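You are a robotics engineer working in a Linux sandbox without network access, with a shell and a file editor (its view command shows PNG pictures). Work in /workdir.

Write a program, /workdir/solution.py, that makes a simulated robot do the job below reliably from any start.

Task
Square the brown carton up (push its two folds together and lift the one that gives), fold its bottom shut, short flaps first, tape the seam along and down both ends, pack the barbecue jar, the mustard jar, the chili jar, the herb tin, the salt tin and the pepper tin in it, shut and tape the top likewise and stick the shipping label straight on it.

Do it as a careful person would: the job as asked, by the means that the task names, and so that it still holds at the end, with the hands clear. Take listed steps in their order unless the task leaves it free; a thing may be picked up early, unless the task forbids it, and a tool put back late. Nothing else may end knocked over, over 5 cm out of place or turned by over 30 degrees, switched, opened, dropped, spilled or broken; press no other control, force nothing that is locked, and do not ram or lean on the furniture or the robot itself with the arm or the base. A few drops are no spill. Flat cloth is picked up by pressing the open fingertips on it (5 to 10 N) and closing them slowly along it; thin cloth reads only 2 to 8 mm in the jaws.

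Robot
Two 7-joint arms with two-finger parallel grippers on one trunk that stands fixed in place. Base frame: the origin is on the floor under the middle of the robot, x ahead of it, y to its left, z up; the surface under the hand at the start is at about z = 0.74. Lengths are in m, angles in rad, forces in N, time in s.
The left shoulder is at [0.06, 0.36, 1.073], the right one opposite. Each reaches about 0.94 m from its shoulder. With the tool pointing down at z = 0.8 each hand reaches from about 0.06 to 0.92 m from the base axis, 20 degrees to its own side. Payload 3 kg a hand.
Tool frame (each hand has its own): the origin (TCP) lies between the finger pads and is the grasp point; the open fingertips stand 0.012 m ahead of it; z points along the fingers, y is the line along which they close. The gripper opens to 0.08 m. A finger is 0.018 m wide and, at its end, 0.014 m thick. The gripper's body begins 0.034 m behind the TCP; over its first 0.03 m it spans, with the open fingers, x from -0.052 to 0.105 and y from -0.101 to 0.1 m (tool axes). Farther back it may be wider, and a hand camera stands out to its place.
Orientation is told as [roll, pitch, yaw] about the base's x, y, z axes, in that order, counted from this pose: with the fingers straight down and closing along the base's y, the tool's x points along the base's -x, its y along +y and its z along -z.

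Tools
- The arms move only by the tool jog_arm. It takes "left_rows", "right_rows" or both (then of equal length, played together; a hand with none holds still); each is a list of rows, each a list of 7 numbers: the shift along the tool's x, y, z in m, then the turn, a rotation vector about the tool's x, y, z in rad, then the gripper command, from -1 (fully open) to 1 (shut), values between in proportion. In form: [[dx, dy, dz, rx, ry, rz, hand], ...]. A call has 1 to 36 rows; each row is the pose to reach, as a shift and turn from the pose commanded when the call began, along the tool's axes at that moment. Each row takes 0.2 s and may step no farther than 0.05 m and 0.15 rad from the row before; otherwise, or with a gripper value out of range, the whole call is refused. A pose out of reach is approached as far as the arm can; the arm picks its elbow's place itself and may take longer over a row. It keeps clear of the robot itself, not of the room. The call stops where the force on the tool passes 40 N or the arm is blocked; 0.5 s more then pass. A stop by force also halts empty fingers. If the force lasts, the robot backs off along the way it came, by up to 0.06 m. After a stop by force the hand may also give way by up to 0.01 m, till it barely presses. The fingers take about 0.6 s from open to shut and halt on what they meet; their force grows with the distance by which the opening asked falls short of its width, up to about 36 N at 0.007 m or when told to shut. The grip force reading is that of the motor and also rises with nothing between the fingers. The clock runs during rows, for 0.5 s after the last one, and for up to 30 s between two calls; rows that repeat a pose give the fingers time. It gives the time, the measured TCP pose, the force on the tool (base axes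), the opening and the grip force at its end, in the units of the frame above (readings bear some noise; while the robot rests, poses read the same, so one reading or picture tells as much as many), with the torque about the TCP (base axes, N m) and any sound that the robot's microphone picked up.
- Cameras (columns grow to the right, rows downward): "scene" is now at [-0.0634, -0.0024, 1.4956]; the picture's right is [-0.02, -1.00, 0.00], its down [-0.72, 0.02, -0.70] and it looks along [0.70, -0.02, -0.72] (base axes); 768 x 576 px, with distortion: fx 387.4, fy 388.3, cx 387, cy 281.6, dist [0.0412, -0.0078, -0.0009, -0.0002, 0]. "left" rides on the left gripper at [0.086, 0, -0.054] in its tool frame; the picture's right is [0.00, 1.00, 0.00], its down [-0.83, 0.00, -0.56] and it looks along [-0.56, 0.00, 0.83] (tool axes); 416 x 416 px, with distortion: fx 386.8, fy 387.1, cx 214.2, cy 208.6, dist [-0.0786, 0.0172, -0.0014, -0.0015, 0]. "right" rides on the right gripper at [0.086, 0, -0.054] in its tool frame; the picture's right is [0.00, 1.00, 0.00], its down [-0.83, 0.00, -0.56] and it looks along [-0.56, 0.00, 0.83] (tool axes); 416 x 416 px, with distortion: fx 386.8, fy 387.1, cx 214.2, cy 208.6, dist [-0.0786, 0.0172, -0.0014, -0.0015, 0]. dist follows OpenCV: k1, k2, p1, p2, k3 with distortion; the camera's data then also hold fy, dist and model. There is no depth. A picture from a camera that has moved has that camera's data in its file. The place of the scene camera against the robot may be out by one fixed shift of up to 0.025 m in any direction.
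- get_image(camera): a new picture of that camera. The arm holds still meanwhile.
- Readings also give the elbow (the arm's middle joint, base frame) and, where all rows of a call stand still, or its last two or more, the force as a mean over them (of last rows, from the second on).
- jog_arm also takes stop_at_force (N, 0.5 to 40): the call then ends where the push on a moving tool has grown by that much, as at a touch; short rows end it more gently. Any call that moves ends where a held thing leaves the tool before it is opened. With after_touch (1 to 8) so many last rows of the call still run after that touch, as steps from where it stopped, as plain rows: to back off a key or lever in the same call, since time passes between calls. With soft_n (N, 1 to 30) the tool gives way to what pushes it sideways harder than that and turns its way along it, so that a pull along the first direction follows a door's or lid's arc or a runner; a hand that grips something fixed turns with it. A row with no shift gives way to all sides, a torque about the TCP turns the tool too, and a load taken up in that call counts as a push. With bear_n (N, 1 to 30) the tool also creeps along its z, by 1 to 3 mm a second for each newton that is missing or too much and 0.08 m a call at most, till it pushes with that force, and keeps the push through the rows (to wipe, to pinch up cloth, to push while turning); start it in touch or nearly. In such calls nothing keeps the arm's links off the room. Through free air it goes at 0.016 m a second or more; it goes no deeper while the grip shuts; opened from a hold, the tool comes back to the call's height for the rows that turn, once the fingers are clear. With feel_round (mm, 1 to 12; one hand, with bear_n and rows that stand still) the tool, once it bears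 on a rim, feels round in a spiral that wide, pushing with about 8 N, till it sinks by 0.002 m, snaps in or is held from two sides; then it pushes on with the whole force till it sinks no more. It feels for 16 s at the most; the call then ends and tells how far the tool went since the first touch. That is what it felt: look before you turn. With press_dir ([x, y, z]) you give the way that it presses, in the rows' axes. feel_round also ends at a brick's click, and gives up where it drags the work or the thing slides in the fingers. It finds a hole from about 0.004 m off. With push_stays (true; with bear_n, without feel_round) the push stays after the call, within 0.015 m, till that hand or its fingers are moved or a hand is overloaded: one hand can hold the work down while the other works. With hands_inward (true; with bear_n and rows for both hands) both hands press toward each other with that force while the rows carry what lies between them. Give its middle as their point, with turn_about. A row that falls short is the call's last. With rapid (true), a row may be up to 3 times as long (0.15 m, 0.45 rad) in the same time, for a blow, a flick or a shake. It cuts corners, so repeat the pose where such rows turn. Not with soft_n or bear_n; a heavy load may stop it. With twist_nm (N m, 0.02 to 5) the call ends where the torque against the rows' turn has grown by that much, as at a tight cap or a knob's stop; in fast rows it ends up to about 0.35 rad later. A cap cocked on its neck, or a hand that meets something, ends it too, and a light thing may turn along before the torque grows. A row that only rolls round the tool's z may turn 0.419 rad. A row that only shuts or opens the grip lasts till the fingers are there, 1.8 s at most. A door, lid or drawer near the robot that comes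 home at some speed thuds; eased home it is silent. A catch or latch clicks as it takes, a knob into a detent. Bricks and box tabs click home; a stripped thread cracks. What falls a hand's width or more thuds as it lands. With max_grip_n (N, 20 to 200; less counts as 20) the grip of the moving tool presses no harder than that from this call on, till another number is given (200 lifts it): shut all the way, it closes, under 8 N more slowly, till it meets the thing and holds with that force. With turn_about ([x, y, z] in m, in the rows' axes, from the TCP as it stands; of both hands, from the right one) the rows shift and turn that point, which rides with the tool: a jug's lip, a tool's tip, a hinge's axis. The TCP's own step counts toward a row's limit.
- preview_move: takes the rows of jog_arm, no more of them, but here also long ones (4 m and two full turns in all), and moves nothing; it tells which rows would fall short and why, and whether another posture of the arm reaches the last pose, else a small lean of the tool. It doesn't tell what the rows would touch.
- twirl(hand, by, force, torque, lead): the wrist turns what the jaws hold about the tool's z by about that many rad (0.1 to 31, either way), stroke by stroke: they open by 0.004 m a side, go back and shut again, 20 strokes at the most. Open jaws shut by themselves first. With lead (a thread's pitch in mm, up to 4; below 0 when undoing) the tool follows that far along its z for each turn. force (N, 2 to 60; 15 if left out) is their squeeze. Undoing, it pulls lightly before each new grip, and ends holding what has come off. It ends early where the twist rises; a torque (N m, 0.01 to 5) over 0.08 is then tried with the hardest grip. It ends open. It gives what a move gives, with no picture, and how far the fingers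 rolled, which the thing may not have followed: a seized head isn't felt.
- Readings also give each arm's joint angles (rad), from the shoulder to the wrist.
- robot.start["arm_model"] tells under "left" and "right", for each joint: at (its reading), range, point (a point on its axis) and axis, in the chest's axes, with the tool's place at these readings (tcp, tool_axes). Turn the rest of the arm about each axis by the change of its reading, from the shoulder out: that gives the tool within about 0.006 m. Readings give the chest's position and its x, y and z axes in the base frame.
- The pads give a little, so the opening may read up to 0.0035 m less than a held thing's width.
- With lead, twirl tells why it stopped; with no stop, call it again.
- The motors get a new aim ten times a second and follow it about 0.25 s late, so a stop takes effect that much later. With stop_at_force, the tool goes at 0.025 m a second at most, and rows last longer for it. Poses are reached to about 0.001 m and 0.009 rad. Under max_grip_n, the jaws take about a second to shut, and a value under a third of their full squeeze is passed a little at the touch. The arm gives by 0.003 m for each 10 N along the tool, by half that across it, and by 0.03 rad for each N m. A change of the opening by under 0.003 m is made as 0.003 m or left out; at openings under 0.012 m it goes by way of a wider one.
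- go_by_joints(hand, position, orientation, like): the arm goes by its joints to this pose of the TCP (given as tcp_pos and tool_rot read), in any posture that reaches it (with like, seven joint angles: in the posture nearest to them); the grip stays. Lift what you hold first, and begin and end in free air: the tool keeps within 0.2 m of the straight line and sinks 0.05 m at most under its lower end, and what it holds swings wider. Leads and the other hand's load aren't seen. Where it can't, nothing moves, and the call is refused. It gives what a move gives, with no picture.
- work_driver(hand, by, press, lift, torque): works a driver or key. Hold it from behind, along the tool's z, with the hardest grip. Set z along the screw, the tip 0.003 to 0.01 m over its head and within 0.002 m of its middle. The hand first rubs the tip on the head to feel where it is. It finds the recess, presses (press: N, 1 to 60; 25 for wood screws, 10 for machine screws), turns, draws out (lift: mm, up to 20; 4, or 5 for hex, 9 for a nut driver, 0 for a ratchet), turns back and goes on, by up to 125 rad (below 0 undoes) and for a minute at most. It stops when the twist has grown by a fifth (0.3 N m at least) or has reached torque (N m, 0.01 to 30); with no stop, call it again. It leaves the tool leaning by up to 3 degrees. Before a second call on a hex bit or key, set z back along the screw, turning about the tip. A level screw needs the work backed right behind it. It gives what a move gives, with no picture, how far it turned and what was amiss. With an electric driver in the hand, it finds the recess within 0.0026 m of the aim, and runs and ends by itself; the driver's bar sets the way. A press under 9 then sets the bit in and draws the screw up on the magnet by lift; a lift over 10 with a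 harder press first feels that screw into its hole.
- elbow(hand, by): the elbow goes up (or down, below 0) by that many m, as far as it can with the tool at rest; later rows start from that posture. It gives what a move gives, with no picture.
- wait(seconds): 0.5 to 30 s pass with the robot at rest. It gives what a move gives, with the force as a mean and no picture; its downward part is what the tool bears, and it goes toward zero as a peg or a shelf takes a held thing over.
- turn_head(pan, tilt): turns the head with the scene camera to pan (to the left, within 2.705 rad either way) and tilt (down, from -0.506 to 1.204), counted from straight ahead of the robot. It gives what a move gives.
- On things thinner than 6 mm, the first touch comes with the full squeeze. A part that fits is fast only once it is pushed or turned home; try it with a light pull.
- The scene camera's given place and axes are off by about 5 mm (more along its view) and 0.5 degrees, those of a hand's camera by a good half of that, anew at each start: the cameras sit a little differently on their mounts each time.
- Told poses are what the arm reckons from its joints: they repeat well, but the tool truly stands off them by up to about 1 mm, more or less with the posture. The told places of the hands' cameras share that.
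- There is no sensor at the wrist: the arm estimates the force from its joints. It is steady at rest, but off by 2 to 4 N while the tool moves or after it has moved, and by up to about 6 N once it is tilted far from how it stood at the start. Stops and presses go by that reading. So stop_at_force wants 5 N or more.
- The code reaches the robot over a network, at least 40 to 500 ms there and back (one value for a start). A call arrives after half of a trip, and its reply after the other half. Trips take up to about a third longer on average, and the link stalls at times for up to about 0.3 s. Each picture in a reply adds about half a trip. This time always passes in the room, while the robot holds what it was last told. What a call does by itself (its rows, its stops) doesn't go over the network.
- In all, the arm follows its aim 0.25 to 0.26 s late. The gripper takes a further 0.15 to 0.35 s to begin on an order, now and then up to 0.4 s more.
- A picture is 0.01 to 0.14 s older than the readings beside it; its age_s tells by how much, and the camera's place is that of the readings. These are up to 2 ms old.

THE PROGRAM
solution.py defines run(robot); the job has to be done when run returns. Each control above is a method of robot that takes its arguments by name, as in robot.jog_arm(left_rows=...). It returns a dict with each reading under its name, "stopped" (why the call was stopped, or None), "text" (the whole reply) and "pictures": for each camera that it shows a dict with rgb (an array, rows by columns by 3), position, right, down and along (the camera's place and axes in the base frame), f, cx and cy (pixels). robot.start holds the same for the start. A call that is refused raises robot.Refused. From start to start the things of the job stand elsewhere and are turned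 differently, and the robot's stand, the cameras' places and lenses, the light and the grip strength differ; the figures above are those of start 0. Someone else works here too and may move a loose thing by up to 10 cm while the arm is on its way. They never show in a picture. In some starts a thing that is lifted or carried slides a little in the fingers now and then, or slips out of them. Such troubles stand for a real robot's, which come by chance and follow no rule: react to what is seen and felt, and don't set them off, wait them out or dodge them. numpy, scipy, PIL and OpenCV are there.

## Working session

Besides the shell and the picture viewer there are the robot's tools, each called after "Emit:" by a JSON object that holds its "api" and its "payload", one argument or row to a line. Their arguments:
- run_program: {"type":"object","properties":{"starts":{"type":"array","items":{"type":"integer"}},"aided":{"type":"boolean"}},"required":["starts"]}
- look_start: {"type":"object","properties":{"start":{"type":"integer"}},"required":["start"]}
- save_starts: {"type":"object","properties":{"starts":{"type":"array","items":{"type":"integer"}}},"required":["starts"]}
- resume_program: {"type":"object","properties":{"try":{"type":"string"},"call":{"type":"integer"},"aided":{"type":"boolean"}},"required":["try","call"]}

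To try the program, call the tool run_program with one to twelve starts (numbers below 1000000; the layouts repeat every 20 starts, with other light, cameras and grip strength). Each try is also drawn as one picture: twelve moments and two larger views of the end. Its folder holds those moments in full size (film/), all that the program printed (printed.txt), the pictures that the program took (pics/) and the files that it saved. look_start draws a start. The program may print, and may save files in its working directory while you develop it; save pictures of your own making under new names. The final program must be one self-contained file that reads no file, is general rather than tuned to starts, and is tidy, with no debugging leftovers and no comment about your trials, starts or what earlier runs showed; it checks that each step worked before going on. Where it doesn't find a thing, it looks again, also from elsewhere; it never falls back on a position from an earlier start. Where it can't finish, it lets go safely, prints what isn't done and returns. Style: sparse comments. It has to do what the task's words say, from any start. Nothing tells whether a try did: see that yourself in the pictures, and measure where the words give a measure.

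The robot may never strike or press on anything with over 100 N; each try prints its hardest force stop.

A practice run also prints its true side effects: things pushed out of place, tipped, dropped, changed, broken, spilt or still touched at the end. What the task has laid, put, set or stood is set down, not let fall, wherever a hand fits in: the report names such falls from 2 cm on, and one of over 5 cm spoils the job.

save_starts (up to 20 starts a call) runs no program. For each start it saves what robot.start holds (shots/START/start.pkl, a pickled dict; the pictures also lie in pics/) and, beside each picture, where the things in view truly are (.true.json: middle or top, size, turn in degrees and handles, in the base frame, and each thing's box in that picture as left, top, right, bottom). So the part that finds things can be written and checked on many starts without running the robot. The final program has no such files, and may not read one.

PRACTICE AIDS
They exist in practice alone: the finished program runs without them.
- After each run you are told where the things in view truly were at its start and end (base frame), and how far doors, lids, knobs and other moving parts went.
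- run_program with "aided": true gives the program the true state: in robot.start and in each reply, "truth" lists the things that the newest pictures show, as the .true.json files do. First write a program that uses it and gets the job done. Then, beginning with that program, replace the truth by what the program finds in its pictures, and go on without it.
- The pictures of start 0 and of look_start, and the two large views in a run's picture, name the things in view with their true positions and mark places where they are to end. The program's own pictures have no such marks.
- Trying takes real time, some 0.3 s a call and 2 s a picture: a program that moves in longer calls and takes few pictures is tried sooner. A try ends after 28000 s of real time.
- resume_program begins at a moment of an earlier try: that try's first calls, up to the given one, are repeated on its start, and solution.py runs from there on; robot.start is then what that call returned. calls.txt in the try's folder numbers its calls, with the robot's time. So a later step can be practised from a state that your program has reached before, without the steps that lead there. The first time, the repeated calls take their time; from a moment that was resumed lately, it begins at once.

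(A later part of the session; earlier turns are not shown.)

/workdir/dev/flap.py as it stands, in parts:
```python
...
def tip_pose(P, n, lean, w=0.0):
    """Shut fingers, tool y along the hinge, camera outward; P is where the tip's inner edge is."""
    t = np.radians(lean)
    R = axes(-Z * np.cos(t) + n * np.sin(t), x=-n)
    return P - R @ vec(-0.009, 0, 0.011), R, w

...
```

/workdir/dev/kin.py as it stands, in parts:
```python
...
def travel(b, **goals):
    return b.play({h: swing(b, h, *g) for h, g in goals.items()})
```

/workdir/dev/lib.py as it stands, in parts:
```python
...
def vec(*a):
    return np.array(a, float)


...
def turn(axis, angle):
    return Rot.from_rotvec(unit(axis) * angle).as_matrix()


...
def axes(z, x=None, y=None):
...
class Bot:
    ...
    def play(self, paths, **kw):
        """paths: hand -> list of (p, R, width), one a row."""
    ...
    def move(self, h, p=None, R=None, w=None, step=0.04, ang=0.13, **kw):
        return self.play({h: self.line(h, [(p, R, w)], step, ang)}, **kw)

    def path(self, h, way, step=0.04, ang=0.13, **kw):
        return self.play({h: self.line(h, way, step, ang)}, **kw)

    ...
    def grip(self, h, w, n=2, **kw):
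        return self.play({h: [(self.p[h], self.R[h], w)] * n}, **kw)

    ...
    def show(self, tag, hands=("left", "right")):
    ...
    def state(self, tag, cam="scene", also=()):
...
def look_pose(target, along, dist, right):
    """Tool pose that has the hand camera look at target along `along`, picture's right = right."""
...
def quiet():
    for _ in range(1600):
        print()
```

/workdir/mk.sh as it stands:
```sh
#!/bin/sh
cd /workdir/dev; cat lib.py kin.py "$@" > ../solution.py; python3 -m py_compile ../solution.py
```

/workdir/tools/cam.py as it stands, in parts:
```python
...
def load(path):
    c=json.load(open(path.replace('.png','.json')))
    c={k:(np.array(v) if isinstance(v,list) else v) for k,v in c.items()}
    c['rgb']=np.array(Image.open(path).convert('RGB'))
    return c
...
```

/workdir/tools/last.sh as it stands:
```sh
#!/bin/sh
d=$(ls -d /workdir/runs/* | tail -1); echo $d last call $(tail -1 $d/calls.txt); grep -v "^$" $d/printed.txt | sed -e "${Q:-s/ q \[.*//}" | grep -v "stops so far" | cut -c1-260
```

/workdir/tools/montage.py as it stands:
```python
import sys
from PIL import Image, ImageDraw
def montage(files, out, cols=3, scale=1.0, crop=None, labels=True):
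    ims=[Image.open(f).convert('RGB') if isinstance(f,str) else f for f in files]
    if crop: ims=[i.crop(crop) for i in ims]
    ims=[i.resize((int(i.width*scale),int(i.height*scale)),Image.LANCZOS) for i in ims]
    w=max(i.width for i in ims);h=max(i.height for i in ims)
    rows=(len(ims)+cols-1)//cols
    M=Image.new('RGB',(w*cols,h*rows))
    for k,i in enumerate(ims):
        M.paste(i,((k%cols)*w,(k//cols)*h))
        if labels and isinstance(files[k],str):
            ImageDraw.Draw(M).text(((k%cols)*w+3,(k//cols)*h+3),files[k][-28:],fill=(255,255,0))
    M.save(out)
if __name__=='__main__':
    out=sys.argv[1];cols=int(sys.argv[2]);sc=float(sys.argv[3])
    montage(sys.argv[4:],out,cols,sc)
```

View /workdir/start0/pics/000_scene.png

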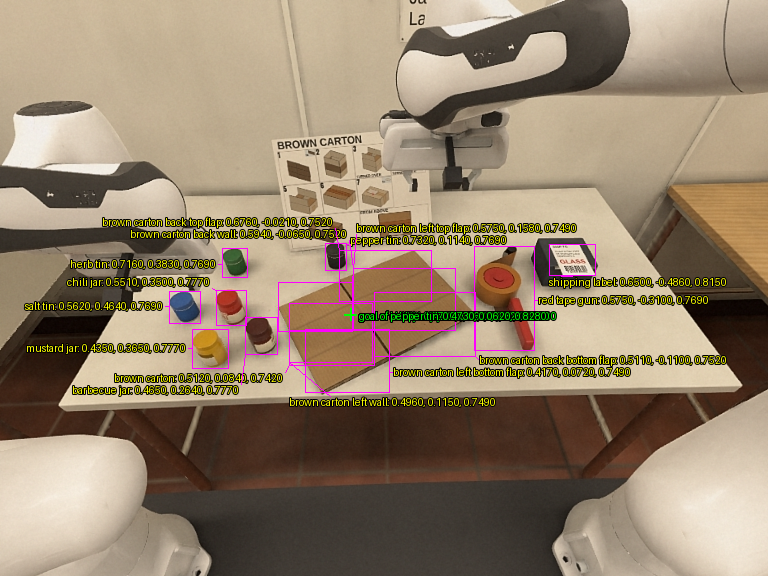

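```bash
cd /workdir && ls runs | tail -5; ls runs/035_start4 runs/035_start4/pics | head -60; python3 - <<'E'
import json,glob
for f in glob.glob('shots/4/pics/*scene*.true.json'):
    d=json.load(open(f))
    for t in (d if isinstance(d,list) else d.get('things',d)):
        print(t)
E
tools/last.sh | tail -20; cat tools/pics.py
```

```text
031_start4
032_start4
033_start4
034_start4
035_start4
runs/035_start4:
calls.txt
film
film.png
pics
printed.txt
solution.py

runs/035_start4/pics:
320_left.json
320_left.png
322_right.json
322_right.png
324_right.json
324_right.png
325_scene.json
325_scene.png
327_right.json
327_right.png
328_scene.json
328_scene.png
330_right.json
330_right.png
331_scene.json
331_scene.png
333_right.json
333_right.png
334_scene.json
334_scene.png
{'name': 'brown carton', 'centre': [0.585, 0.035, 0.742], 'size': [0.24, 0.101, 0.004], 'yaw': -90.0, 'tilt': 0, 'foot_top_z': [0.74, 0.743]}
{'name': 'barbecue jar', 'centre': [0.671, 0.405, 0.777], 'size': [0.052, 0.052, 0.074], 'yaw': -100.0, 'tilt': 0, 'foot_top_z': [0.74, 0.814], 'box': [224, 248, 250, 277]}
{'name': 'brown carton inside', 'top': [0.54, 0.035, 0.828], 'size': [0.228, 0.158], 'yaw': -90.0}
{'name': 'mustard jar', 'centre': [0.768, 0.135, 0.777], 'size': [0.052, 0.052, 0.074], 'yaw': 111.0, 'tilt': 0, 'foot_top_z': [0.74, 0.814], 'box': [321, 226, 339, 253]}
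{'name': 'chili jar', 'centre': [0.772, -0.035, 0.777], 'size': [0.052, 0.052, 0.074], 'yaw': 102.0, 'tilt': 0, 'foot_top_z': [0.74, 0.814], 'box': [374, 224, 389, 250]}
{'name': 'herb tin', 'centre': [0.582, 0.281, 0.769], 'size': [0.05, 0.05, 0.058], 'yaw': 166.0, 'tilt': 0, 'foot_top_z': [0.74, 0.798], 'box': [264, 272, 286, 298]}
{'name': 'salt tin', 'centre': [0.483, 0.392, 0.769], 'size': [0.05, 0.05, 0.058], 'yaw': 5.0, 'tilt': 0, 'foot_top_z': [0.74, 0.798], 'box': [211, 300, 238, 328]}
{'name': 'pepper tin', 'centre': [0.716, 0.299, 0.769], 'size': [0.05, 0.05, 0.058], 'yaw': 125.0, 'tilt': 0, 'foot_top_z': [0.74, 0.798], 'box': [266, 241, 286, 265]}
{'name': 'shipping label', 'centre': [0.66, -0.51, 0.815], 'size': [0.076, 0.114, 0.0], 'yaw': -90.0, 'tilt': 0, 'foot_top_z': [0.814, 0.816], 'box': [521, 234, 560, 261]}
{'name': 'brown carton back wall', 'centre': [0.585, -0.135, 0.752], 'moves': 'turns', 'axis': [-1.0, 0.0, 0.0], 'pivot': [0.585, -0.255, 0.75], 'now': 178.0, 'shut_open': [90.0, 0.0], 'box': [377, 270, 462, 298]}
{'name': 'brown carton back bottom flap', 'centre': [0.491, -0.135, 0.752], 'handles': [[0.456, -0.174, 0.752]], 'moves': 'turns', 'axis': [0.0, -1.0, 0.0], 'pivot': [0.534, -0.135, 0.752], 'now': 0.0, 'shut_open': [90.0, 0.0], 'box': [380, 294, 467, 323]}
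{'name': 'brown carton back top flap', 'centre': [0.679, -0.135, 0.752], 'handles': [[0.714, -0.135, 0.752]], 'moves': 'turns', 'axis': [0.0, 1.0, 0.0], 'pivot': [0.636, -0.135, 0.752], 'now': 0.0, 'shut_open': [90.0, 0.0], 'box': [377, 251, 453, 272]}
{'name': 'brown carton right bottom flap', 'centre': [0.495, -0.17, 0.745], 'handles': [[0.46, -0.143, 0.744]], 'moves': 'turns', 'axis': [0.0, 1.0, -0.03], 'pivot': [0.538, -0.17, 0.745], 'now': -0.0, 'shut_open': [90.0, 0.0], 'box': [406, 320, 441, 323]}
{'name': 'red tape gun', 'centre': [0.584, -0.361, 0.769], 'size': [0.307, 0.125, 0.058], 'yaw': 10.0, 'tilt': 0, 'foot_top_z': [0.74, 0.798], 'handles': [[0.495, -0.394, 0.769]], 'box': [467, 235, 530, 320]}
{'name': 'brown carton left wall', 'centre': [0.585, 0.07, 0.749], 'moves': 'turns', 'axis': [-1.0, 0.0, 0.0], 'pivot': [0.585, -0.015, 0.75], 'now': 2.0, 'shut_open': [90.0, 0.0], 'box': [319, 274, 378, 301]}
{'name': 'brown carton front bottom flap', 'centre': [0.491, 0.035, 0.742], 'handles': [[0.456, 0.074, 0.742]], 'moves': 'turns', 'axis': [0.0, 1.0, 0.0], 'pivot': [0.534, 0.035, 0.742], 'now': 0.0, 'shut_open': [90.0, 0.0], 'box': [318, 300, 404, 327]}
/workdir/runs/035_start4 last call 277 682.0 s get_image
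== at t=671.6 stopped: None
   r [ 0.61  -0.51   0.822] e [0 0 0] r0.00 F [-1.1  1.  -0.4] T [-0.78, -0.31, -0.27] w 0.0399 gf 0.0
== shut t=674.6 stopped: None
   r [ 0.607 -0.509  0.828] e [-3  1  6] r0.01 F [-9.6  3.5 15.2] T [-0.65, -0.32, -0.44] w 0.0048 gf 34.1
## shut t=674.6 backW=92.2; bbf=90; brown carton [0.501, 0.068, 0.876] y-142.0 t90; fbf=90.1; ftf=0.6; inside [0.554, -0.001, 0.921] y-142.0 tNone; rbf=89.8; rightW=87.8; rtf=-0.3; shipping label [0.661, -0.51, 0.821] y-90.0 t0
== up t=676.6 stopped: None
   r [ 0.605 -0.509  0.84 ] e [ 0  1 -2] r0.01 F [ 4.   2.1 -5.8] T [-0.66, 0.16, -0.38] w 0.0003 gf 32.8
## up t=676.6 backW=92.2; bbf=90; brown carton [0.501, 0.068, 0.876] y-142.0 t90; fbf=90.1; ftf=0.6; inside [0.554, -0.001, 0.921] y-142.0 tNone; rbf=89.8; rightW=87.8; rtf=-0.3; shipping label [0.657, -0.51, 0.828] y-90.0 t1
== up t=678.7 stopped: None
   r [ 0.599 -0.51   0.881] e [-1  0 -1] r0.01 F [ 0.9 -0.5 -1.2] T [-0.44, 0.04, -0.07] w 0.0003 gf 32.5
## up t=678.7 backW=92.2; bbf=90; brown carton [0.501, 0.068, 0.876] y-142.0 t90; fbf=90.1; ftf=0.6; inside [0.554, -0.001, 0.921] y-142.0 tNone; rbf=89.8; rightW=87.8; rtf=-0.3; shipping label [0.646, -0.511, 0.848] y-90.0 t36
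== up t=681.8 stopped: None
   r [ 0.59  -0.509  0.982] e [0 1 0] r0.01 F [ 1.3 -2.2  0.3] T [-0.18, -0.08, -0.02] w 0.0003 gf 32.6
## up t=681.8 backW=92.2; bbf=90; brown carton [0.501, 0.068, 0.876] y-142.0 t90; fbf=90.1; ftf=0.6; inside [0.554, -0.001, 0.921] y-142.0 tNone; rbf=89.8; rightW=87.8; rtf=-0.3; shipping label [0.627, -0.511, 0.938] y-90.0 t52
import sys,glob,os
sys.path.insert(0,'/workdir/tools')
from montage import montage
from PIL import Image, ImageDraw
import argparse
ap=argparse.ArgumentParser(); ap.add_argument('-r',default=None); ap.add_argument('-c',type=int,default=4); ap.add_argument('-s',type=float,default=1.0)
ap.add_argument('-n',default=None); ap.add_argument('-o',default='/workdir/v/a.png'); ap.add_argument('--crop',default='180,100,600,440'); ap.add_argument('--cam',default='')
a=ap.parse_args()
d=sorted(glob.glob('/workdir/runs/*'))[-1] if a.r is None else glob.glob('/workdir/runs/%s*'%a.r)[0]
fs=[f for f in sorted(glob.glob(d+'/pics/*.png'),key=lambda f:int(os.path.basename(f).split('_')[0])) if not os.path.basename(f).startswith('000') and a.cam in os.path.basename(f)]
if a.n: fs=eval('fs[%s]'%a.n) if ':' in a.n else [fs[int(k)] for k in a.n.split(',')]
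ims=[]
for f in fs:
    im=Image.open(f).convert('RGB')
    im=im.crop(tuple(map(int,a.crop.split(',')))) if 'scene' in f else im.rotate(180)
    ImageDraw.Draw(im).text((2,2),os.path.basename(f)[:-4],fill=(255,0,0)); ims.append(im)
montage(ims,a.o,min(a.c,len(ims)),a.s); print(len(ims),'pics')
```

```bash
cd /workdir && cat > dev/e22.py <<'E'

def run(robot):
    b = Bot(robot); b.w = {"left": 0.07, "right": 0.0}
    C = vec(0.553, -0.002, 0.9297)
    d = turn(Z, np.radians(37.5)) @ X; side = np.cross(Z, d)
    def RR(deg):
        p = np.radians(deg); return axes(d * np.cos(p) - Z * np.sin(p), x=side)
    F = C + d * 0.057 - side * 0.04
    def at(el, pitch, r=0.113, dz=0):
        e = np.radians(el); return (F + r * (-d * np.cos(e) + Z * np.sin(e)) + Z * dz, RR(pitch), 0.0)
    def see(tag):
        b.show(tag, ["right"]); b.state(tag, "left", also=["shipping label"])
    b.move("right", b.p["right"] + Z * 0.09)
    travel(b, right=at(52, 40, dz=0.04), left=look_pose(C - side * 0.04 + Z * 0.02, -side - 0.45 * Z - 0.5 * d, 0.3, -d)); see("over")
    b.path("right", [at(52, 40, dz=0.0)], step=0.01); see("touch")
    b.path("right", [at(40, 45, dz=-0.001)], step=0.006); see("40")
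    b.path("right", [at(25, 52, dz=-0.001)], step=0.006); see("25")
    b.path("right", [at(14, 60, dz=-0.001)], step=0.006); see("14")
    b.grip("right", 0.012, 3); see("open")
    b.move("right", b.p["right"] - d * 0.03, step=0.005); see("back")
    b.move("right", b.p["right"] - d * 0.02 + Z * 0.05, step=0.01); see("up")
    quiet()
E
./mk.sh e22.py
```

```text
(no output)
```

Emit:
{"api": "resume_program", "payload": {
  "try": "035_start4",
  "call": 277,
  "aided": true
}}

```text
start 4: the program ran to its end; ended at 702 s after 17 calls; force stops 0; side effects: mo label is still touched; picture: runs/036_start4/film.png
truly, at the start (base frame, m): brown carton middle [0.585, 0.035, 0.742], turned -90.0 degrees; barbecue jar middle [0.671, 0.405, 0.777], turned -100.0 degrees; brown carton inside top [0.54, 0.035, 0.828], turned -90.0 degrees; mustard jar middle [0.768, 0.135, 0.777], turned 111.0 degrees; chili jar middle [0.772, -0.035, 0.777], turned 102.0 degrees; herb tin middle [0.582, 0.281, 0.769], turned 166.0 degrees; salt tin middle [0.483, 0.392, 0.769], turned 5.0 degrees; pepper tin middle [0.716, 0.299, 0.769], turned 125.0 degrees; shipping label middle [0.66, -0.51, 0.815], turned -90.0 degrees; brown carton back wall middle [0.585, -0.135, 0.752], turned to 178.0 degrees (shut 90.0, open 0.0); brown carton back bottom flap middle [0.491, -0.135, 0.752], turned to 0.0 degrees (shut 90.0, open 0.0); brown carton back top flap middle [0.679, -0.135, 0.752], turned to 0.0 degrees (shut 90.0, open 0.0); brown carton right bottom flap middle [0.495, -0.17, 0.745], turned to -0.0 degrees (shut 90.0, open 0.0); red tape gun middle [0.584, -0.361, 0.769], turned 10.0 degrees; brown carton left wall middle [0.585, 0.07, 0.749],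 turned to 2.0 degrees (shut 90.0, open 0.0); brown carton front bottom flap middle [0.491, 0.035, 0.742], turned to 0.0 degrees (shut 90.0, open 0.0)
truly, at the end (base frame, m): brown carton middle [0.466, 0.027, 0.876], turned -163.0 degrees; brown carton inside top [0.492, -0.055, 0.921], turned -163.0 degrees; mustard jar middle [0.768, 0.135, 0.777], turned 111.0 degrees; chili jar middle [0.772, -0.035, 0.777], turned 102.0 degrees; herb tin middle [0.583, 0.307, 0.769], turned 167.0 degrees; salt tin middle [0.483, 0.392, 0.769], turned 5.0 degrees; shipping label middle [0.527, -0.089, 0.966], turned -73.0 degrees; brown carton back bottom flap middle [0.499, -0.099, 0.927], turned to 89.9 degrees (shut 90.0, open 0.0); brown carton front bottom flap middle [0.479, -0.014, 0.927], turned to 90.1 degrees (shut 90.0, open 0.0); brown carton right bottom flap middle [0.414, -0.081, 0.923], turned to 89.8 degrees (shut 90.0, open 0.0); brown carton left bottom flap middle [0.564, -0.032, 0.923], turned to 89.8 degrees (shut 90.0, open 0.0); brown carton back wall middle [0.511, -0.14, 0.877], turned to 92.2 degrees (shut 90.0, open 0.0); brown carton right wall middle [0.372, -0.092, 0.877], turned to 87.8 degrees (shut 90.0, open 0.0); brown carton left wall middle [0.605, -0.021, 0.877], turned to 87.8 degrees (shut 90.0, open 0.0); brown carton right top flap middle [0.372, -0.092, 0.787], turned to -0.3 degrees (shut 90.0, open 0.0); brown carton left top flap middle [0.605, -0.021, 0.787], turned to -0.0 degrees (shut 90.0, open 0.0)
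truly, parts that move: brown carton back wall turns from 90 (shut) to 0 (open) degrees: 178 at the start, 92.2 to 178 on the way, 92.2 at the end; brown carton back bottom flap turns from 90 (shut) to 0 (open) degrees: 0 at the start, 0 to 90 on the way, 89.9 at the end; brown carton back top flap turns from 90 (shut) to 0 (open) degrees: 0 at the start, 0 to 0.7 on the way, 0.6 at the end; brown carton right bottom flap turns from 90 (shut) to 0 (open) degrees: -0 at the start, -0 to 89.8 on the way, 89.8 at the end; brown carton left wall turns from 90 (shut) to 0 (open) degrees: 2 at the start, 2 to 87.8 on the way, 87.8 at the end; brown carton front bottom flap turns from 90 (shut) to 0 (open) degrees: 0 at the start, 0 to 90.1 on the way, 90.1 at the end; brown carton left bottom flap turns from 90 (shut) to 0 (open) degrees: 89.8 at the start, 89.8 to 89.8 on the way, 89.8 at the end; brown carton front top flap turns from 90 (shut) to 0 (open) degrees: 0.6 at the start, 0.6 to 0.6 on the way, 0.6 at the end
ped: None
   r [ 0.514 -0.084  0.955] e [ 2  0 -1] r0.01 F [0.4 0.2 0.5] T [-0.43, 0.08, -0.1] w 0.0123 gf 0.1 q [-0.4  0.4  1.1  2.1  2.2 -0.5 -0.8]
   > stops so far: 5, the hardest at 46 N
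## back t=699.6 backW=92.2; bbf=90; brown carton [0.488, 0.05, 0.876] y-147.0 t90; btf=0.6; fbf=90.1; inside [0.534, -0.023, 0.921] y-147.0 tNone; lbf=89.8; leftW=87.8; rbf=89.8; rightW=87.8; rtf=-0.3; shipping label [0.556, -0.059, 0.94] y-58.0 t0
== up t=701.5 stopped: None
   r [ 0.497 -0.096  1.006] e [1 0 0] r0.01 F [0.5 1.2 1.4] T [-0.58, 0.03, -0.2] w 0.0123 gf 0.2 q [-0.6  0.4  1.4  2.1  2.3 -0.5 -0.9]
   > stops so far: 5, the hardest at 46 N
## up t=701.5 backW=92.2; bbf=89.9; brown carton [0.466, 0.027, 0.876] y-163.0 t90; btf=0.6; fbf=90.1; inside [0.492, -0.055, 0.921] y-163.0 tNone; lbf=89.8; leftW=87.8; rbf=89.8; rightW=87.8; rtf=-0.3; shipping label [0.527, -0.089, 0.966] y-73.0 t68
```

```bash
cd /workdir && tools/last.sh | sed -e 's/backW.*brown carton/BC/; s/; btf.*shipping/ shipping/'; python3 tools/pics.py -c 4 -s 0.9 -n=-8:
```

```text
/workdir/runs/036_start4 last call 294 701.6 s get_image
== over t=688.0 stopped: None
   r [ 0.569 -0.041  1.058] e [ 1  0 -1] r0.01 F [-0.1 -0.5 -1.3] T [-0.31, -0.11, -0.05] w 0.0003 gf 31.5
## over t=688.0 BC [0.501, 0.068, 0.876] y-142.0 t90 shipping label [0.6, -0.019, 1.015] y-53.0 t51
== touch t=689.9 stopped: None
   r [ 0.57  -0.041  1.018] e [2 1 0] r0.01 F [-1.   0.1 -1.6] T [-0.27, -0.3, -0.1] w 0.0003 gf 31.8
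## touch t=689.9 BC [0.501, 0.068, 0.876] y-142.0 t90 shipping label [0.601, -0.019, 0.975] y-53.0 t51
== 40 t=691.6 stopped: None
   r [ 0.556 -0.051  1.001] e [2 1 0] r0.01 F [-0.9  0.9 -1.6] T [-0.6, -0.09, -0.27] w 0.0003 gf 32.0
## 40 t=691.6 BC [0.501, 0.068, 0.876] y-142.0 t90 shipping label [0.592, -0.026, 0.965] y-53.0 t39
== 25 t=693.3 stopped: None
   r [ 0.543 -0.06   0.976] e [1 1 0] r0.01 F [ 1.3 -0.5  0. ] T [-0.48, 0.08, -0.04] w 0.0003 gf 32.1
## 25 t=693.3 BC [0.501, 0.067, 0.876] y-143.0 t90 shipping label [0.582, -0.033, 0.952] y-53.0 t21
== 14 t=694.9 stopped: None
   r [ 0.538 -0.064  0.962] e [3 1 6] r0.02 F [ 2.1  2.2 15.9] T [-0.12, -0.29, -0.11] w 0.0006 gf 33.3
## 14 t=694.9 BC [0.496, 0.064, 0.876] y-142.0 t90 shipping label [0.578, -0.036, 0.945] y-53.0 t2
== open t=697.4 stopped: None
   r [ 0.538 -0.064  0.963] e [2 1 7] r0.02 F [0.1 0.2 0.2] T [-0.3, -0.01, -0.15] w 0.0123 gf 0.0
## open t=697.4 BC [0.495, 0.063, 0.876] y-143.0 t90 shipping label [0.575, -0.038, 0.944] y-53.0 t1
== back t=699.6 stopped: None
   r [ 0.514 -0.084  0.955] e [ 2  0 -1] r0.01 F [0.4 0.2 0.5] T [-0.43, 0.08, -0.1] w 0.0123 gf 0.1
## back t=699.6 BC [0.488, 0.05, 0.876] y-147.0 t90 shipping label [0.556, -0.059, 0.94] y-58.0 t0
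== up t=701.5 stopped: None
   r [ 0.497 -0.096  1.006] e [1 0 0] r0.01 F [0.5 1.2 1.4] T [-0.58, 0.03, -0.2] w 0.0123 gf 0.2
## up t=701.5 BC [0.466, 0.027, 0.876] y-163.0 t90 shipping label [0.527, -0.089, 0.966] y-73.0 t68
8 pics
```

View /workdir/v/a.png

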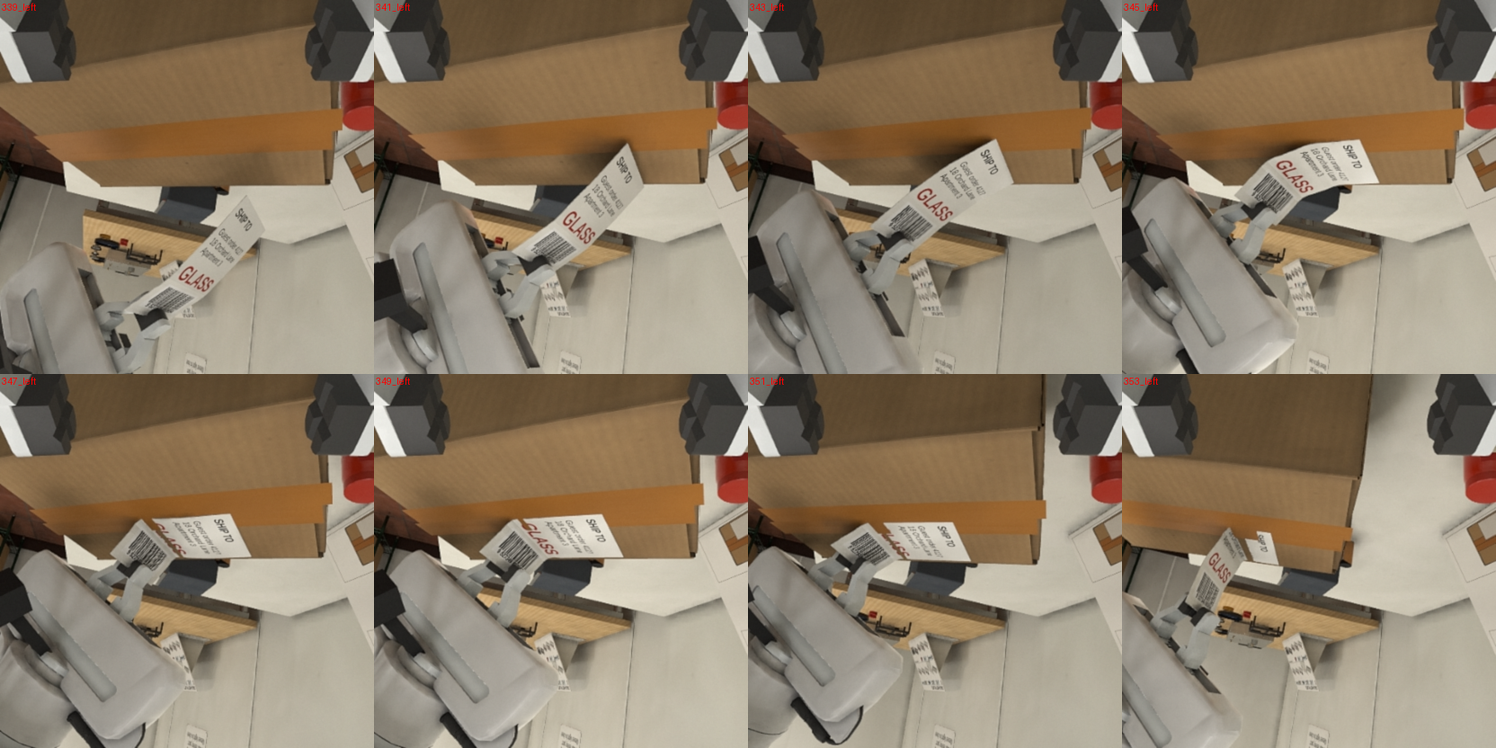

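```bash
cd /workdir && cat > dev/e23.py <<'E'

def run(robot):
    b = Bot(robot); b.w = {"left": 0.07, "right": 0.0}
    C = vec(0.553, -0.002, 0.9297)
    d = turn(Z, np.radians(37.5)) @ X; side = np.cross(Z, d)
    def RR(deg):
        p = np.radians(deg); return axes(d * np.cos(p) - Z * np.sin(p), x=side)
    M = C - side * 0.04
    F = M + d * 0.057
    def at(el, pitch, r=0.113, dz=0):
        e = np.radians(el); return (F + r * (-d * np.cos(e) + Z * np.sin(e)) + Z * dz, RR(pitch), 0.0)
    def see(tag):
        b.show(tag); b.state(tag, "left", also=["shipping label"])
    b.move("right", b.p["right"] + Z * 0.09)
    p, R, _ = tip_pose(M + d * 0.03, -d, 15)
    travel(b, right=at(52, 40, dz=0.04), left=(p + Z * 0.1 + d * 0.06, R, 0.0)); see("over")
    b.path("right", [at(52, 40, dz=0.0), at(40, 40, dz=-0.001), at(22, 42, r=0.111, dz=-0.001)], step=0.008); see("22")
    b.path("left", [(p + Z * 0.02,)]); b.move("left", p + Z * 0.002, step=0.005)
    b.play({"left": [(b.p["left"], R, 0.0)] * 6}, bear_n=8, press_dir=list(map(float, R.T @ -Z)), push_stays=True); see("press")
    b.grip("right", 0.012, 3); see("open")
    for k in range(4):
        b.move("right", b.p["right"] - d * 0.005, step=0.002); see("back")
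    b.move("right", b.p["right"] - d * 0.02 + Z * 0.05, step=0.01); see("up")
    quiet()
E
./mk.sh flap.py e23.py
```

```text
(no output)
```

Emit:
{"api": "resume_program", "payload": {
  "try": "035_start4",
  "call": 277,
  "aided": true
}}

```text
start 4: the program ran to its end; ended at 706 s after 21 calls; force stops 0; side effects: mo label is still touched; picture: runs/037_start4/film.png
truly, at the start (base frame, m): brown carton middle [0.585, 0.035, 0.742], turned -90.0 degrees; barbecue jar middle [0.671, 0.405, 0.777], turned -100.0 degrees; brown carton inside top [0.54, 0.035, 0.828], turned -90.0 degrees; mustard jar middle [0.768, 0.135, 0.777], turned 111.0 degrees; chili jar middle [0.772, -0.035, 0.777], turned 102.0 degrees; herb tin middle [0.582, 0.281, 0.769], turned 166.0 degrees; salt tin middle [0.483, 0.392, 0.769], turned 5.0 degrees; pepper tin middle [0.716, 0.299, 0.769], turned 125.0 degrees; shipping label middle [0.66, -0.51, 0.815], turned -90.0 degrees; brown carton back wall middle [0.585, -0.135, 0.752], turned to 178.0 degrees (shut 90.0, open 0.0); brown carton back bottom flap middle [0.491, -0.135, 0.752], turned to 0.0 degrees (shut 90.0, open 0.0); brown carton back top flap middle [0.679, -0.135, 0.752], turned to 0.0 degrees (shut 90.0, open 0.0); brown carton right bottom flap middle [0.495, -0.17, 0.745], turned to -0.0 degrees (shut 90.0, open 0.0); red tape gun middle [0.584, -0.361, 0.769], turned 10.0 degrees; brown carton left wall middle [0.585, 0.07, 0.749], turned to 2.0 degrees (shut 90.0, open 0.0); brown carton front bottom flap middle [0.491, 0.035, 0.742], turned to 0.0 degrees (shut 90.0, open 0.0)
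truly, at the end (base frame, m): brown carton middle [0.5, 0.067, 0.876], turned -143.0 degrees; barbecue jar middle [0.671, 0.405, 0.777], turned -100.0 degrees; brown carton inside top [0.553, -0.001, 0.921], turned -143.0 degrees; mustard jar middle [0.768, 0.135, 0.777], turned 111.0 degrees; herb tin middle [0.583, 0.307, 0.769], turned 167.0 degrees; salt tin middle [0.483, 0.392, 0.769], turned 5.0 degrees; pepper tin middle [0.716, 0.299, 0.769], turned 125.0 degrees; shipping label middle [0.58, -0.035, 0.93], turned -53.0 degrees; brown carton back bottom flap middle [0.574, -0.04, 0.927], turned to 90.0 degrees (shut 90.0, open 0.0); brown carton left bottom flap middle [0.612, 0.046, 0.923], turned to 89.8 degrees (shut 90.0, open 0.0); brown carton back wall middle [0.601, -0.074, 0.876], turned to 92.2 degrees (shut 90.0, open 0.0); brown carton front bottom flap middle [0.526, 0.033, 0.927], turned to 90.0 degrees (shut 90.0, open 0.0); brown carton right bottom flap middle [0.489, -0.052, 0.923], turned to 89.8 degrees (shut 90.0, open 0.0); brown carton left wall middle [0.647, 0.071, 0.876], turned to 87.8 degrees (shut 90.0, open 0.0); brown carton right wall middle [0.454, -0.077, 0.876], turned to 87.8 degrees (shut 90.0, open 0.0); brown carton front top flap middle [0.5, 0.067, 0.783], turned to 0.5 degrees (shut 90.0, open 0.0)
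truly, parts that move: brown carton back wall turns from 90 (shut) to 0 (open) degrees: 178 at the start, 92.2 to 178 on the way, 92.2 at the end; brown carton back bottom flap turns from 90 (shut) to 0 (open) degrees: 0 at the start, 0 to 90 on the way, 90 at the end; brown carton back top flap turns from 90 (shut) to 0 (open) degrees: 0 at the start, 0 to 0 on the way, 0 at the end; brown carton right bottom flap turns from 90 (shut) to 0 (open) degrees: -0 at the start, -0 to 89.8 on the way, 89.8 at the end; brown carton left wall turns from 90 (shut) to 0 (open) degrees: 2 at the start, 2 to 87.8 on the way, 87.8 at the end; brown carton front bottom flap turns from 90 (shut) to 0 (open) degrees: 0 at the start, 0 to 90.1 on the way, 90 at the end; brown carton front top flap turns from 90 (shut) to 0 (open) degrees: 0.6 at the start, 0.4 to 0.6 on the way, 0.5 at the end; brown carton right wall turns from 90 (shut) to 0 (open) degrees: 87.8 at the start, 87.8 to 87.8 on the way, 87.8 at the end
2  2.7  0.1 -1.1]
   > stops so far: 5, the hardest at 46 N
## back t=704.0 backW=92.2; bbf=90; brown carton [0.5, 0.067, 0.876] y-143.0 t90; fbf=90.1; ftf=0.4; inside [0.553, -0.001, 0.921] y-143.0 tNone; lbf=89.8; leftW=87.8; rbf=89.8; rightW=87.8; rtf=-0.3; shipping label [0.58, -0.035, 0.93] y-53.0 t4
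== up t=706.2 stopped: None
   l [ 0.61  -0.01   0.943] e [ 0 -1  3] r0.01 F [-3.  -0.5  7.7] T [-0.02, -0.24, 0.14] w 0.0 gf 26.0 q [-0.1  0.7  0.8  1.6 -0.3  1.1 -1.8]
   r [ 0.511 -0.085  1.02 ] e [2 1 0] r0.01 F [0.8 0.8 0.5] T [-0.43, 0.09, -0.21] w 0.0123 gf 0.0 q [ 0.6 -0.   0.1  2.3  2.3 -0.  -0.8]
   > stops so far: 5, the hardest at 46 N
## up t=706.2 backW=92.2; bbf=90; brown carton [0.5, 0.067, 0.876] y-143.0 t90; fbf=90; ftf=0.5; inside [0.553, -0.001, 0.921] y-143.0 tNone; lbf=89.8; leftW=87.8; rbf=89.8; rightW=87.8; rtf=-0.3; shipping label [0.58, -0.035, 0.93] y-53.0 t4
```

```bash
cd /workdir && tools/last.sh | sed -e 's/backW.*brown carton/BC/; s/; btf.*shipping/ shipping/'; python3 tools/pics.py -c 4 -s 0.8 -n=-8:
```

```text
/workdir/runs/037_start4 last call 298 706.3 s get_image
== over t=688.4 stopped: None
   l [0.657 0.028 1.036] e [-1  0 -2] r0.01 F [ 0.1 -0.9 -0.7] T [-0.13, -0.17, 0.06] w 0.0 gf 25.6
   r [ 0.569 -0.041  1.058] e [1 0 0] r0.00 F [ 0.7 -1.1 -1.7] T [-0.28, -0.13, -0.07] w 0.0003 gf 31.5
## over t=688.4 BC [0.501, 0.068, 0.876] y-142.0 t90; fbf=90.1; ftf=0.6; inside [0.554, -0.001, 0.921] y-142.0 tNone; lbf=89.8; leftW=87.8; rbf=89.8; rightW=87.8; rtf=-0.3; shipping label [0.6, -0.02, 1.015] y-53.0 t51
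== 22 t=692.4 stopped: None
   l [0.657 0.028 1.036] e [-1  0 -2] r0.01 F [ 0.3 -0.9 -0.1] T [-0.08, -0.16, -0.06] w 0.0 gf 26.2
   r [ 0.542 -0.061  0.969] e [ 1  1 -1] r0.01 F [ 1.1  0.7 -0.4] T [-0.43, 0.15, -0.09] w 0.0003 gf 32.3
## 22 t=692.4 BC [0.5, 0.068, 0.876] y-142.0 t90; fbf=90.1; ftf=0.6; inside [0.553, -0.001, 0.921] y-142.0 tNone; lbf=89.8; leftW=87.8; rbf=89.8; rightW=87.8; rtf=-0.3; shipping label [0.584, -0.031, 0.949] y-53.0 t18
== press t=696.9 stopped: None
   l [ 0.61  -0.01   0.943] e [ 0 -1  3] r0.01 F [-3.  -0.9  7.7] T [-0.03, -0.25, 0.16] w 0.0 gf 26.3
   r [ 0.543 -0.061  0.97 ] e [ 2  0 -1] r0.01 F [ 2.6  0.9 -1.6] T [-0.48, 0.07, -0.01] w 0.0003 gf 32.4
## press t=696.9 BC [0.5, 0.067, 0.876] y-143.0 t90; fbf=90.1; ftf=0.4; inside [0.553, -0.002, 0.921] y-143.0 tNone; lbf=89.8; leftW=87.8; rbf=89.8; rightW=87.8; rtf=-0.3; shipping label [0.584, -0.032, 0.949] y-53.0 t21
== open t=698.7 stopped: None
   l [ 0.61  -0.01   0.943] e [ 0 -1  3] r0.01 F [-2.9 -0.9  7.7] T [-0.01, -0.25, 0.16] w 0.0 gf 26.1
   r [ 0.543 -0.061  0.97 ] e [ 2  0 -1] r0.01 F [ 1.2  0.3 -1. ] T [-0.49, 0.08, 0.02] w 0.0123 gf 0.0
## open t=698.7 BC [0.5, 0.067, 0.876] y-143.0 t90; fbf=90.1; ftf=0.4; inside [0.553, -0.002, 0.921] y-143.0 tNone; lbf=89.8; leftW=87.8; rbf=89.8; rightW=87.8; rtf=-0.3; shipping label [0.583, -0.033, 0.946] y-53.0 t20
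== back t=700.0 stopped: None
   l [ 0.61  -0.01   0.943] e [ 0 -1  3] r0.01 F [-2.8 -0.9  7.8] T [0.0, -0.25, 0.15] w 0.0 gf 25.9
   r [ 0.539 -0.064  0.97 ] e [2 1 0] r0.01 F [ 1.2  1.3 -0.7] T [-0.36, 0.0, -0.18] w 0.0123 gf 0.0
## back t=700.0 BC [0.5, 0.067, 0.876] y-143.0 t90; fbf=90.1; ftf=0.4; inside [0.553, -0.002, 0.921] y-143.0 tNone; lbf=89.8; leftW=87.8; rbf=89.8; rightW=87.8; rtf=-0.3; shipping label [0.582, -0.033, 0.945] y-53.0 t24
== back t=701.4 stopped: None
   l [ 0.61  -0.01   0.943] e [ 0 -1  3] r0.01 F [-2.9 -0.5  7.7] T [-0.03, -0.27, 0.15] w 0.0 gf 25.9
   r [ 0.535 -0.067  0.969] e [ 2  0 -1] r0.01 F [1.4 2.  0.4] T [-0.42, 0.25, -0.16] w 0.0123 gf 0.1
## back t=701.4 BC [0.5, 0.067, 0.876] y-143.0 t90; fbf=90.1; ftf=0.4; inside [0.553, -0.001, 0.921] y-143.0 tNone; lbf=89.8; leftW=87.8; rbf=89.8; rightW=87.8; rtf=-0.3; shipping label [0.582, -0.034, 0.943] y-53.0 t16
== back t=702.7 stopped: None
   l [ 0.61  -0.01   0.943] e [ 0 -1  3] r0.01 F [-2.8 -0.5  7.6] T [-0.01, -0.25, 0.16] w 0.0 gf 25.7
   r [ 0.531 -0.07   0.97 ] e [2 0 0] r0.01 F [1.  2.  1.1] T [-0.54, 0.21, -0.13] w 0.0123 gf 0.0
## back t=702.7 BC [0.5, 0.067, 0.876] y-143.0 t90; fbf=90.1; ftf=0.4; inside [0.553, -0.001, 0.921] y-143.0 tNone; lbf=89.8; leftW=87.8; rbf=89.8; rightW=87.8; rtf=-0.3; shipping label [0.58, -0.035, 0.93] y-53.0 t4
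== back t=704.0 stopped: None
   l [ 0.61  -0.01   0.943] e [ 0 -1  3] r0.01 F [-2.8 -0.9  7.4] T [-0.04, -0.27, 0.15] w 0.0 gf 26.1
   r [ 0.527 -0.073  0.97 ] e [ 2  1 -1] r0.01 F [-1.   0.4  0.8] T [-0.6, -0.08, -0.36] w 0.0123 gf 0.0
## back t=704.0 BC [0.5, 0.067, 0.876] y-143.0 t90; fbf=90.1; ftf=0.4; inside [0.553, -0.001, 0.921] y-143.0 tNone; lbf=89.8; leftW=87.8; rbf=89.8; rightW=87.8; rtf=-0.3; shipping label [0.58, -0.035, 0.93] y-53.0 t4
== up t=706.2 stopped: None
   l [ 0.61  -0.01   0.943] e [ 0 -1  3] r0.01 F [-3.  -0.5  7.7] T [-0.02, -0.24, 0.14] w 0.0 gf 26.0
   r [ 0.511 -0.085  1.02 ] e [2 1 0] r0.01 F [0.8 0.8 0.5] T [-0.43, 0.09, -0.21] w 0.0123 gf 0.0
## up t=706.2 BC [0.5, 0.067, 0.876] y-143.0 t90; fbf=90; ftf=0.5; inside [0.553, -0.001, 0.921] y-143.0 tNone; lbf=89.8; leftW=87.8; rbf=89.8; rightW=87.8; rtf=-0.3; shipping label [0.58, -0.035, 0.93] y-53.0 t4
8 pics
```

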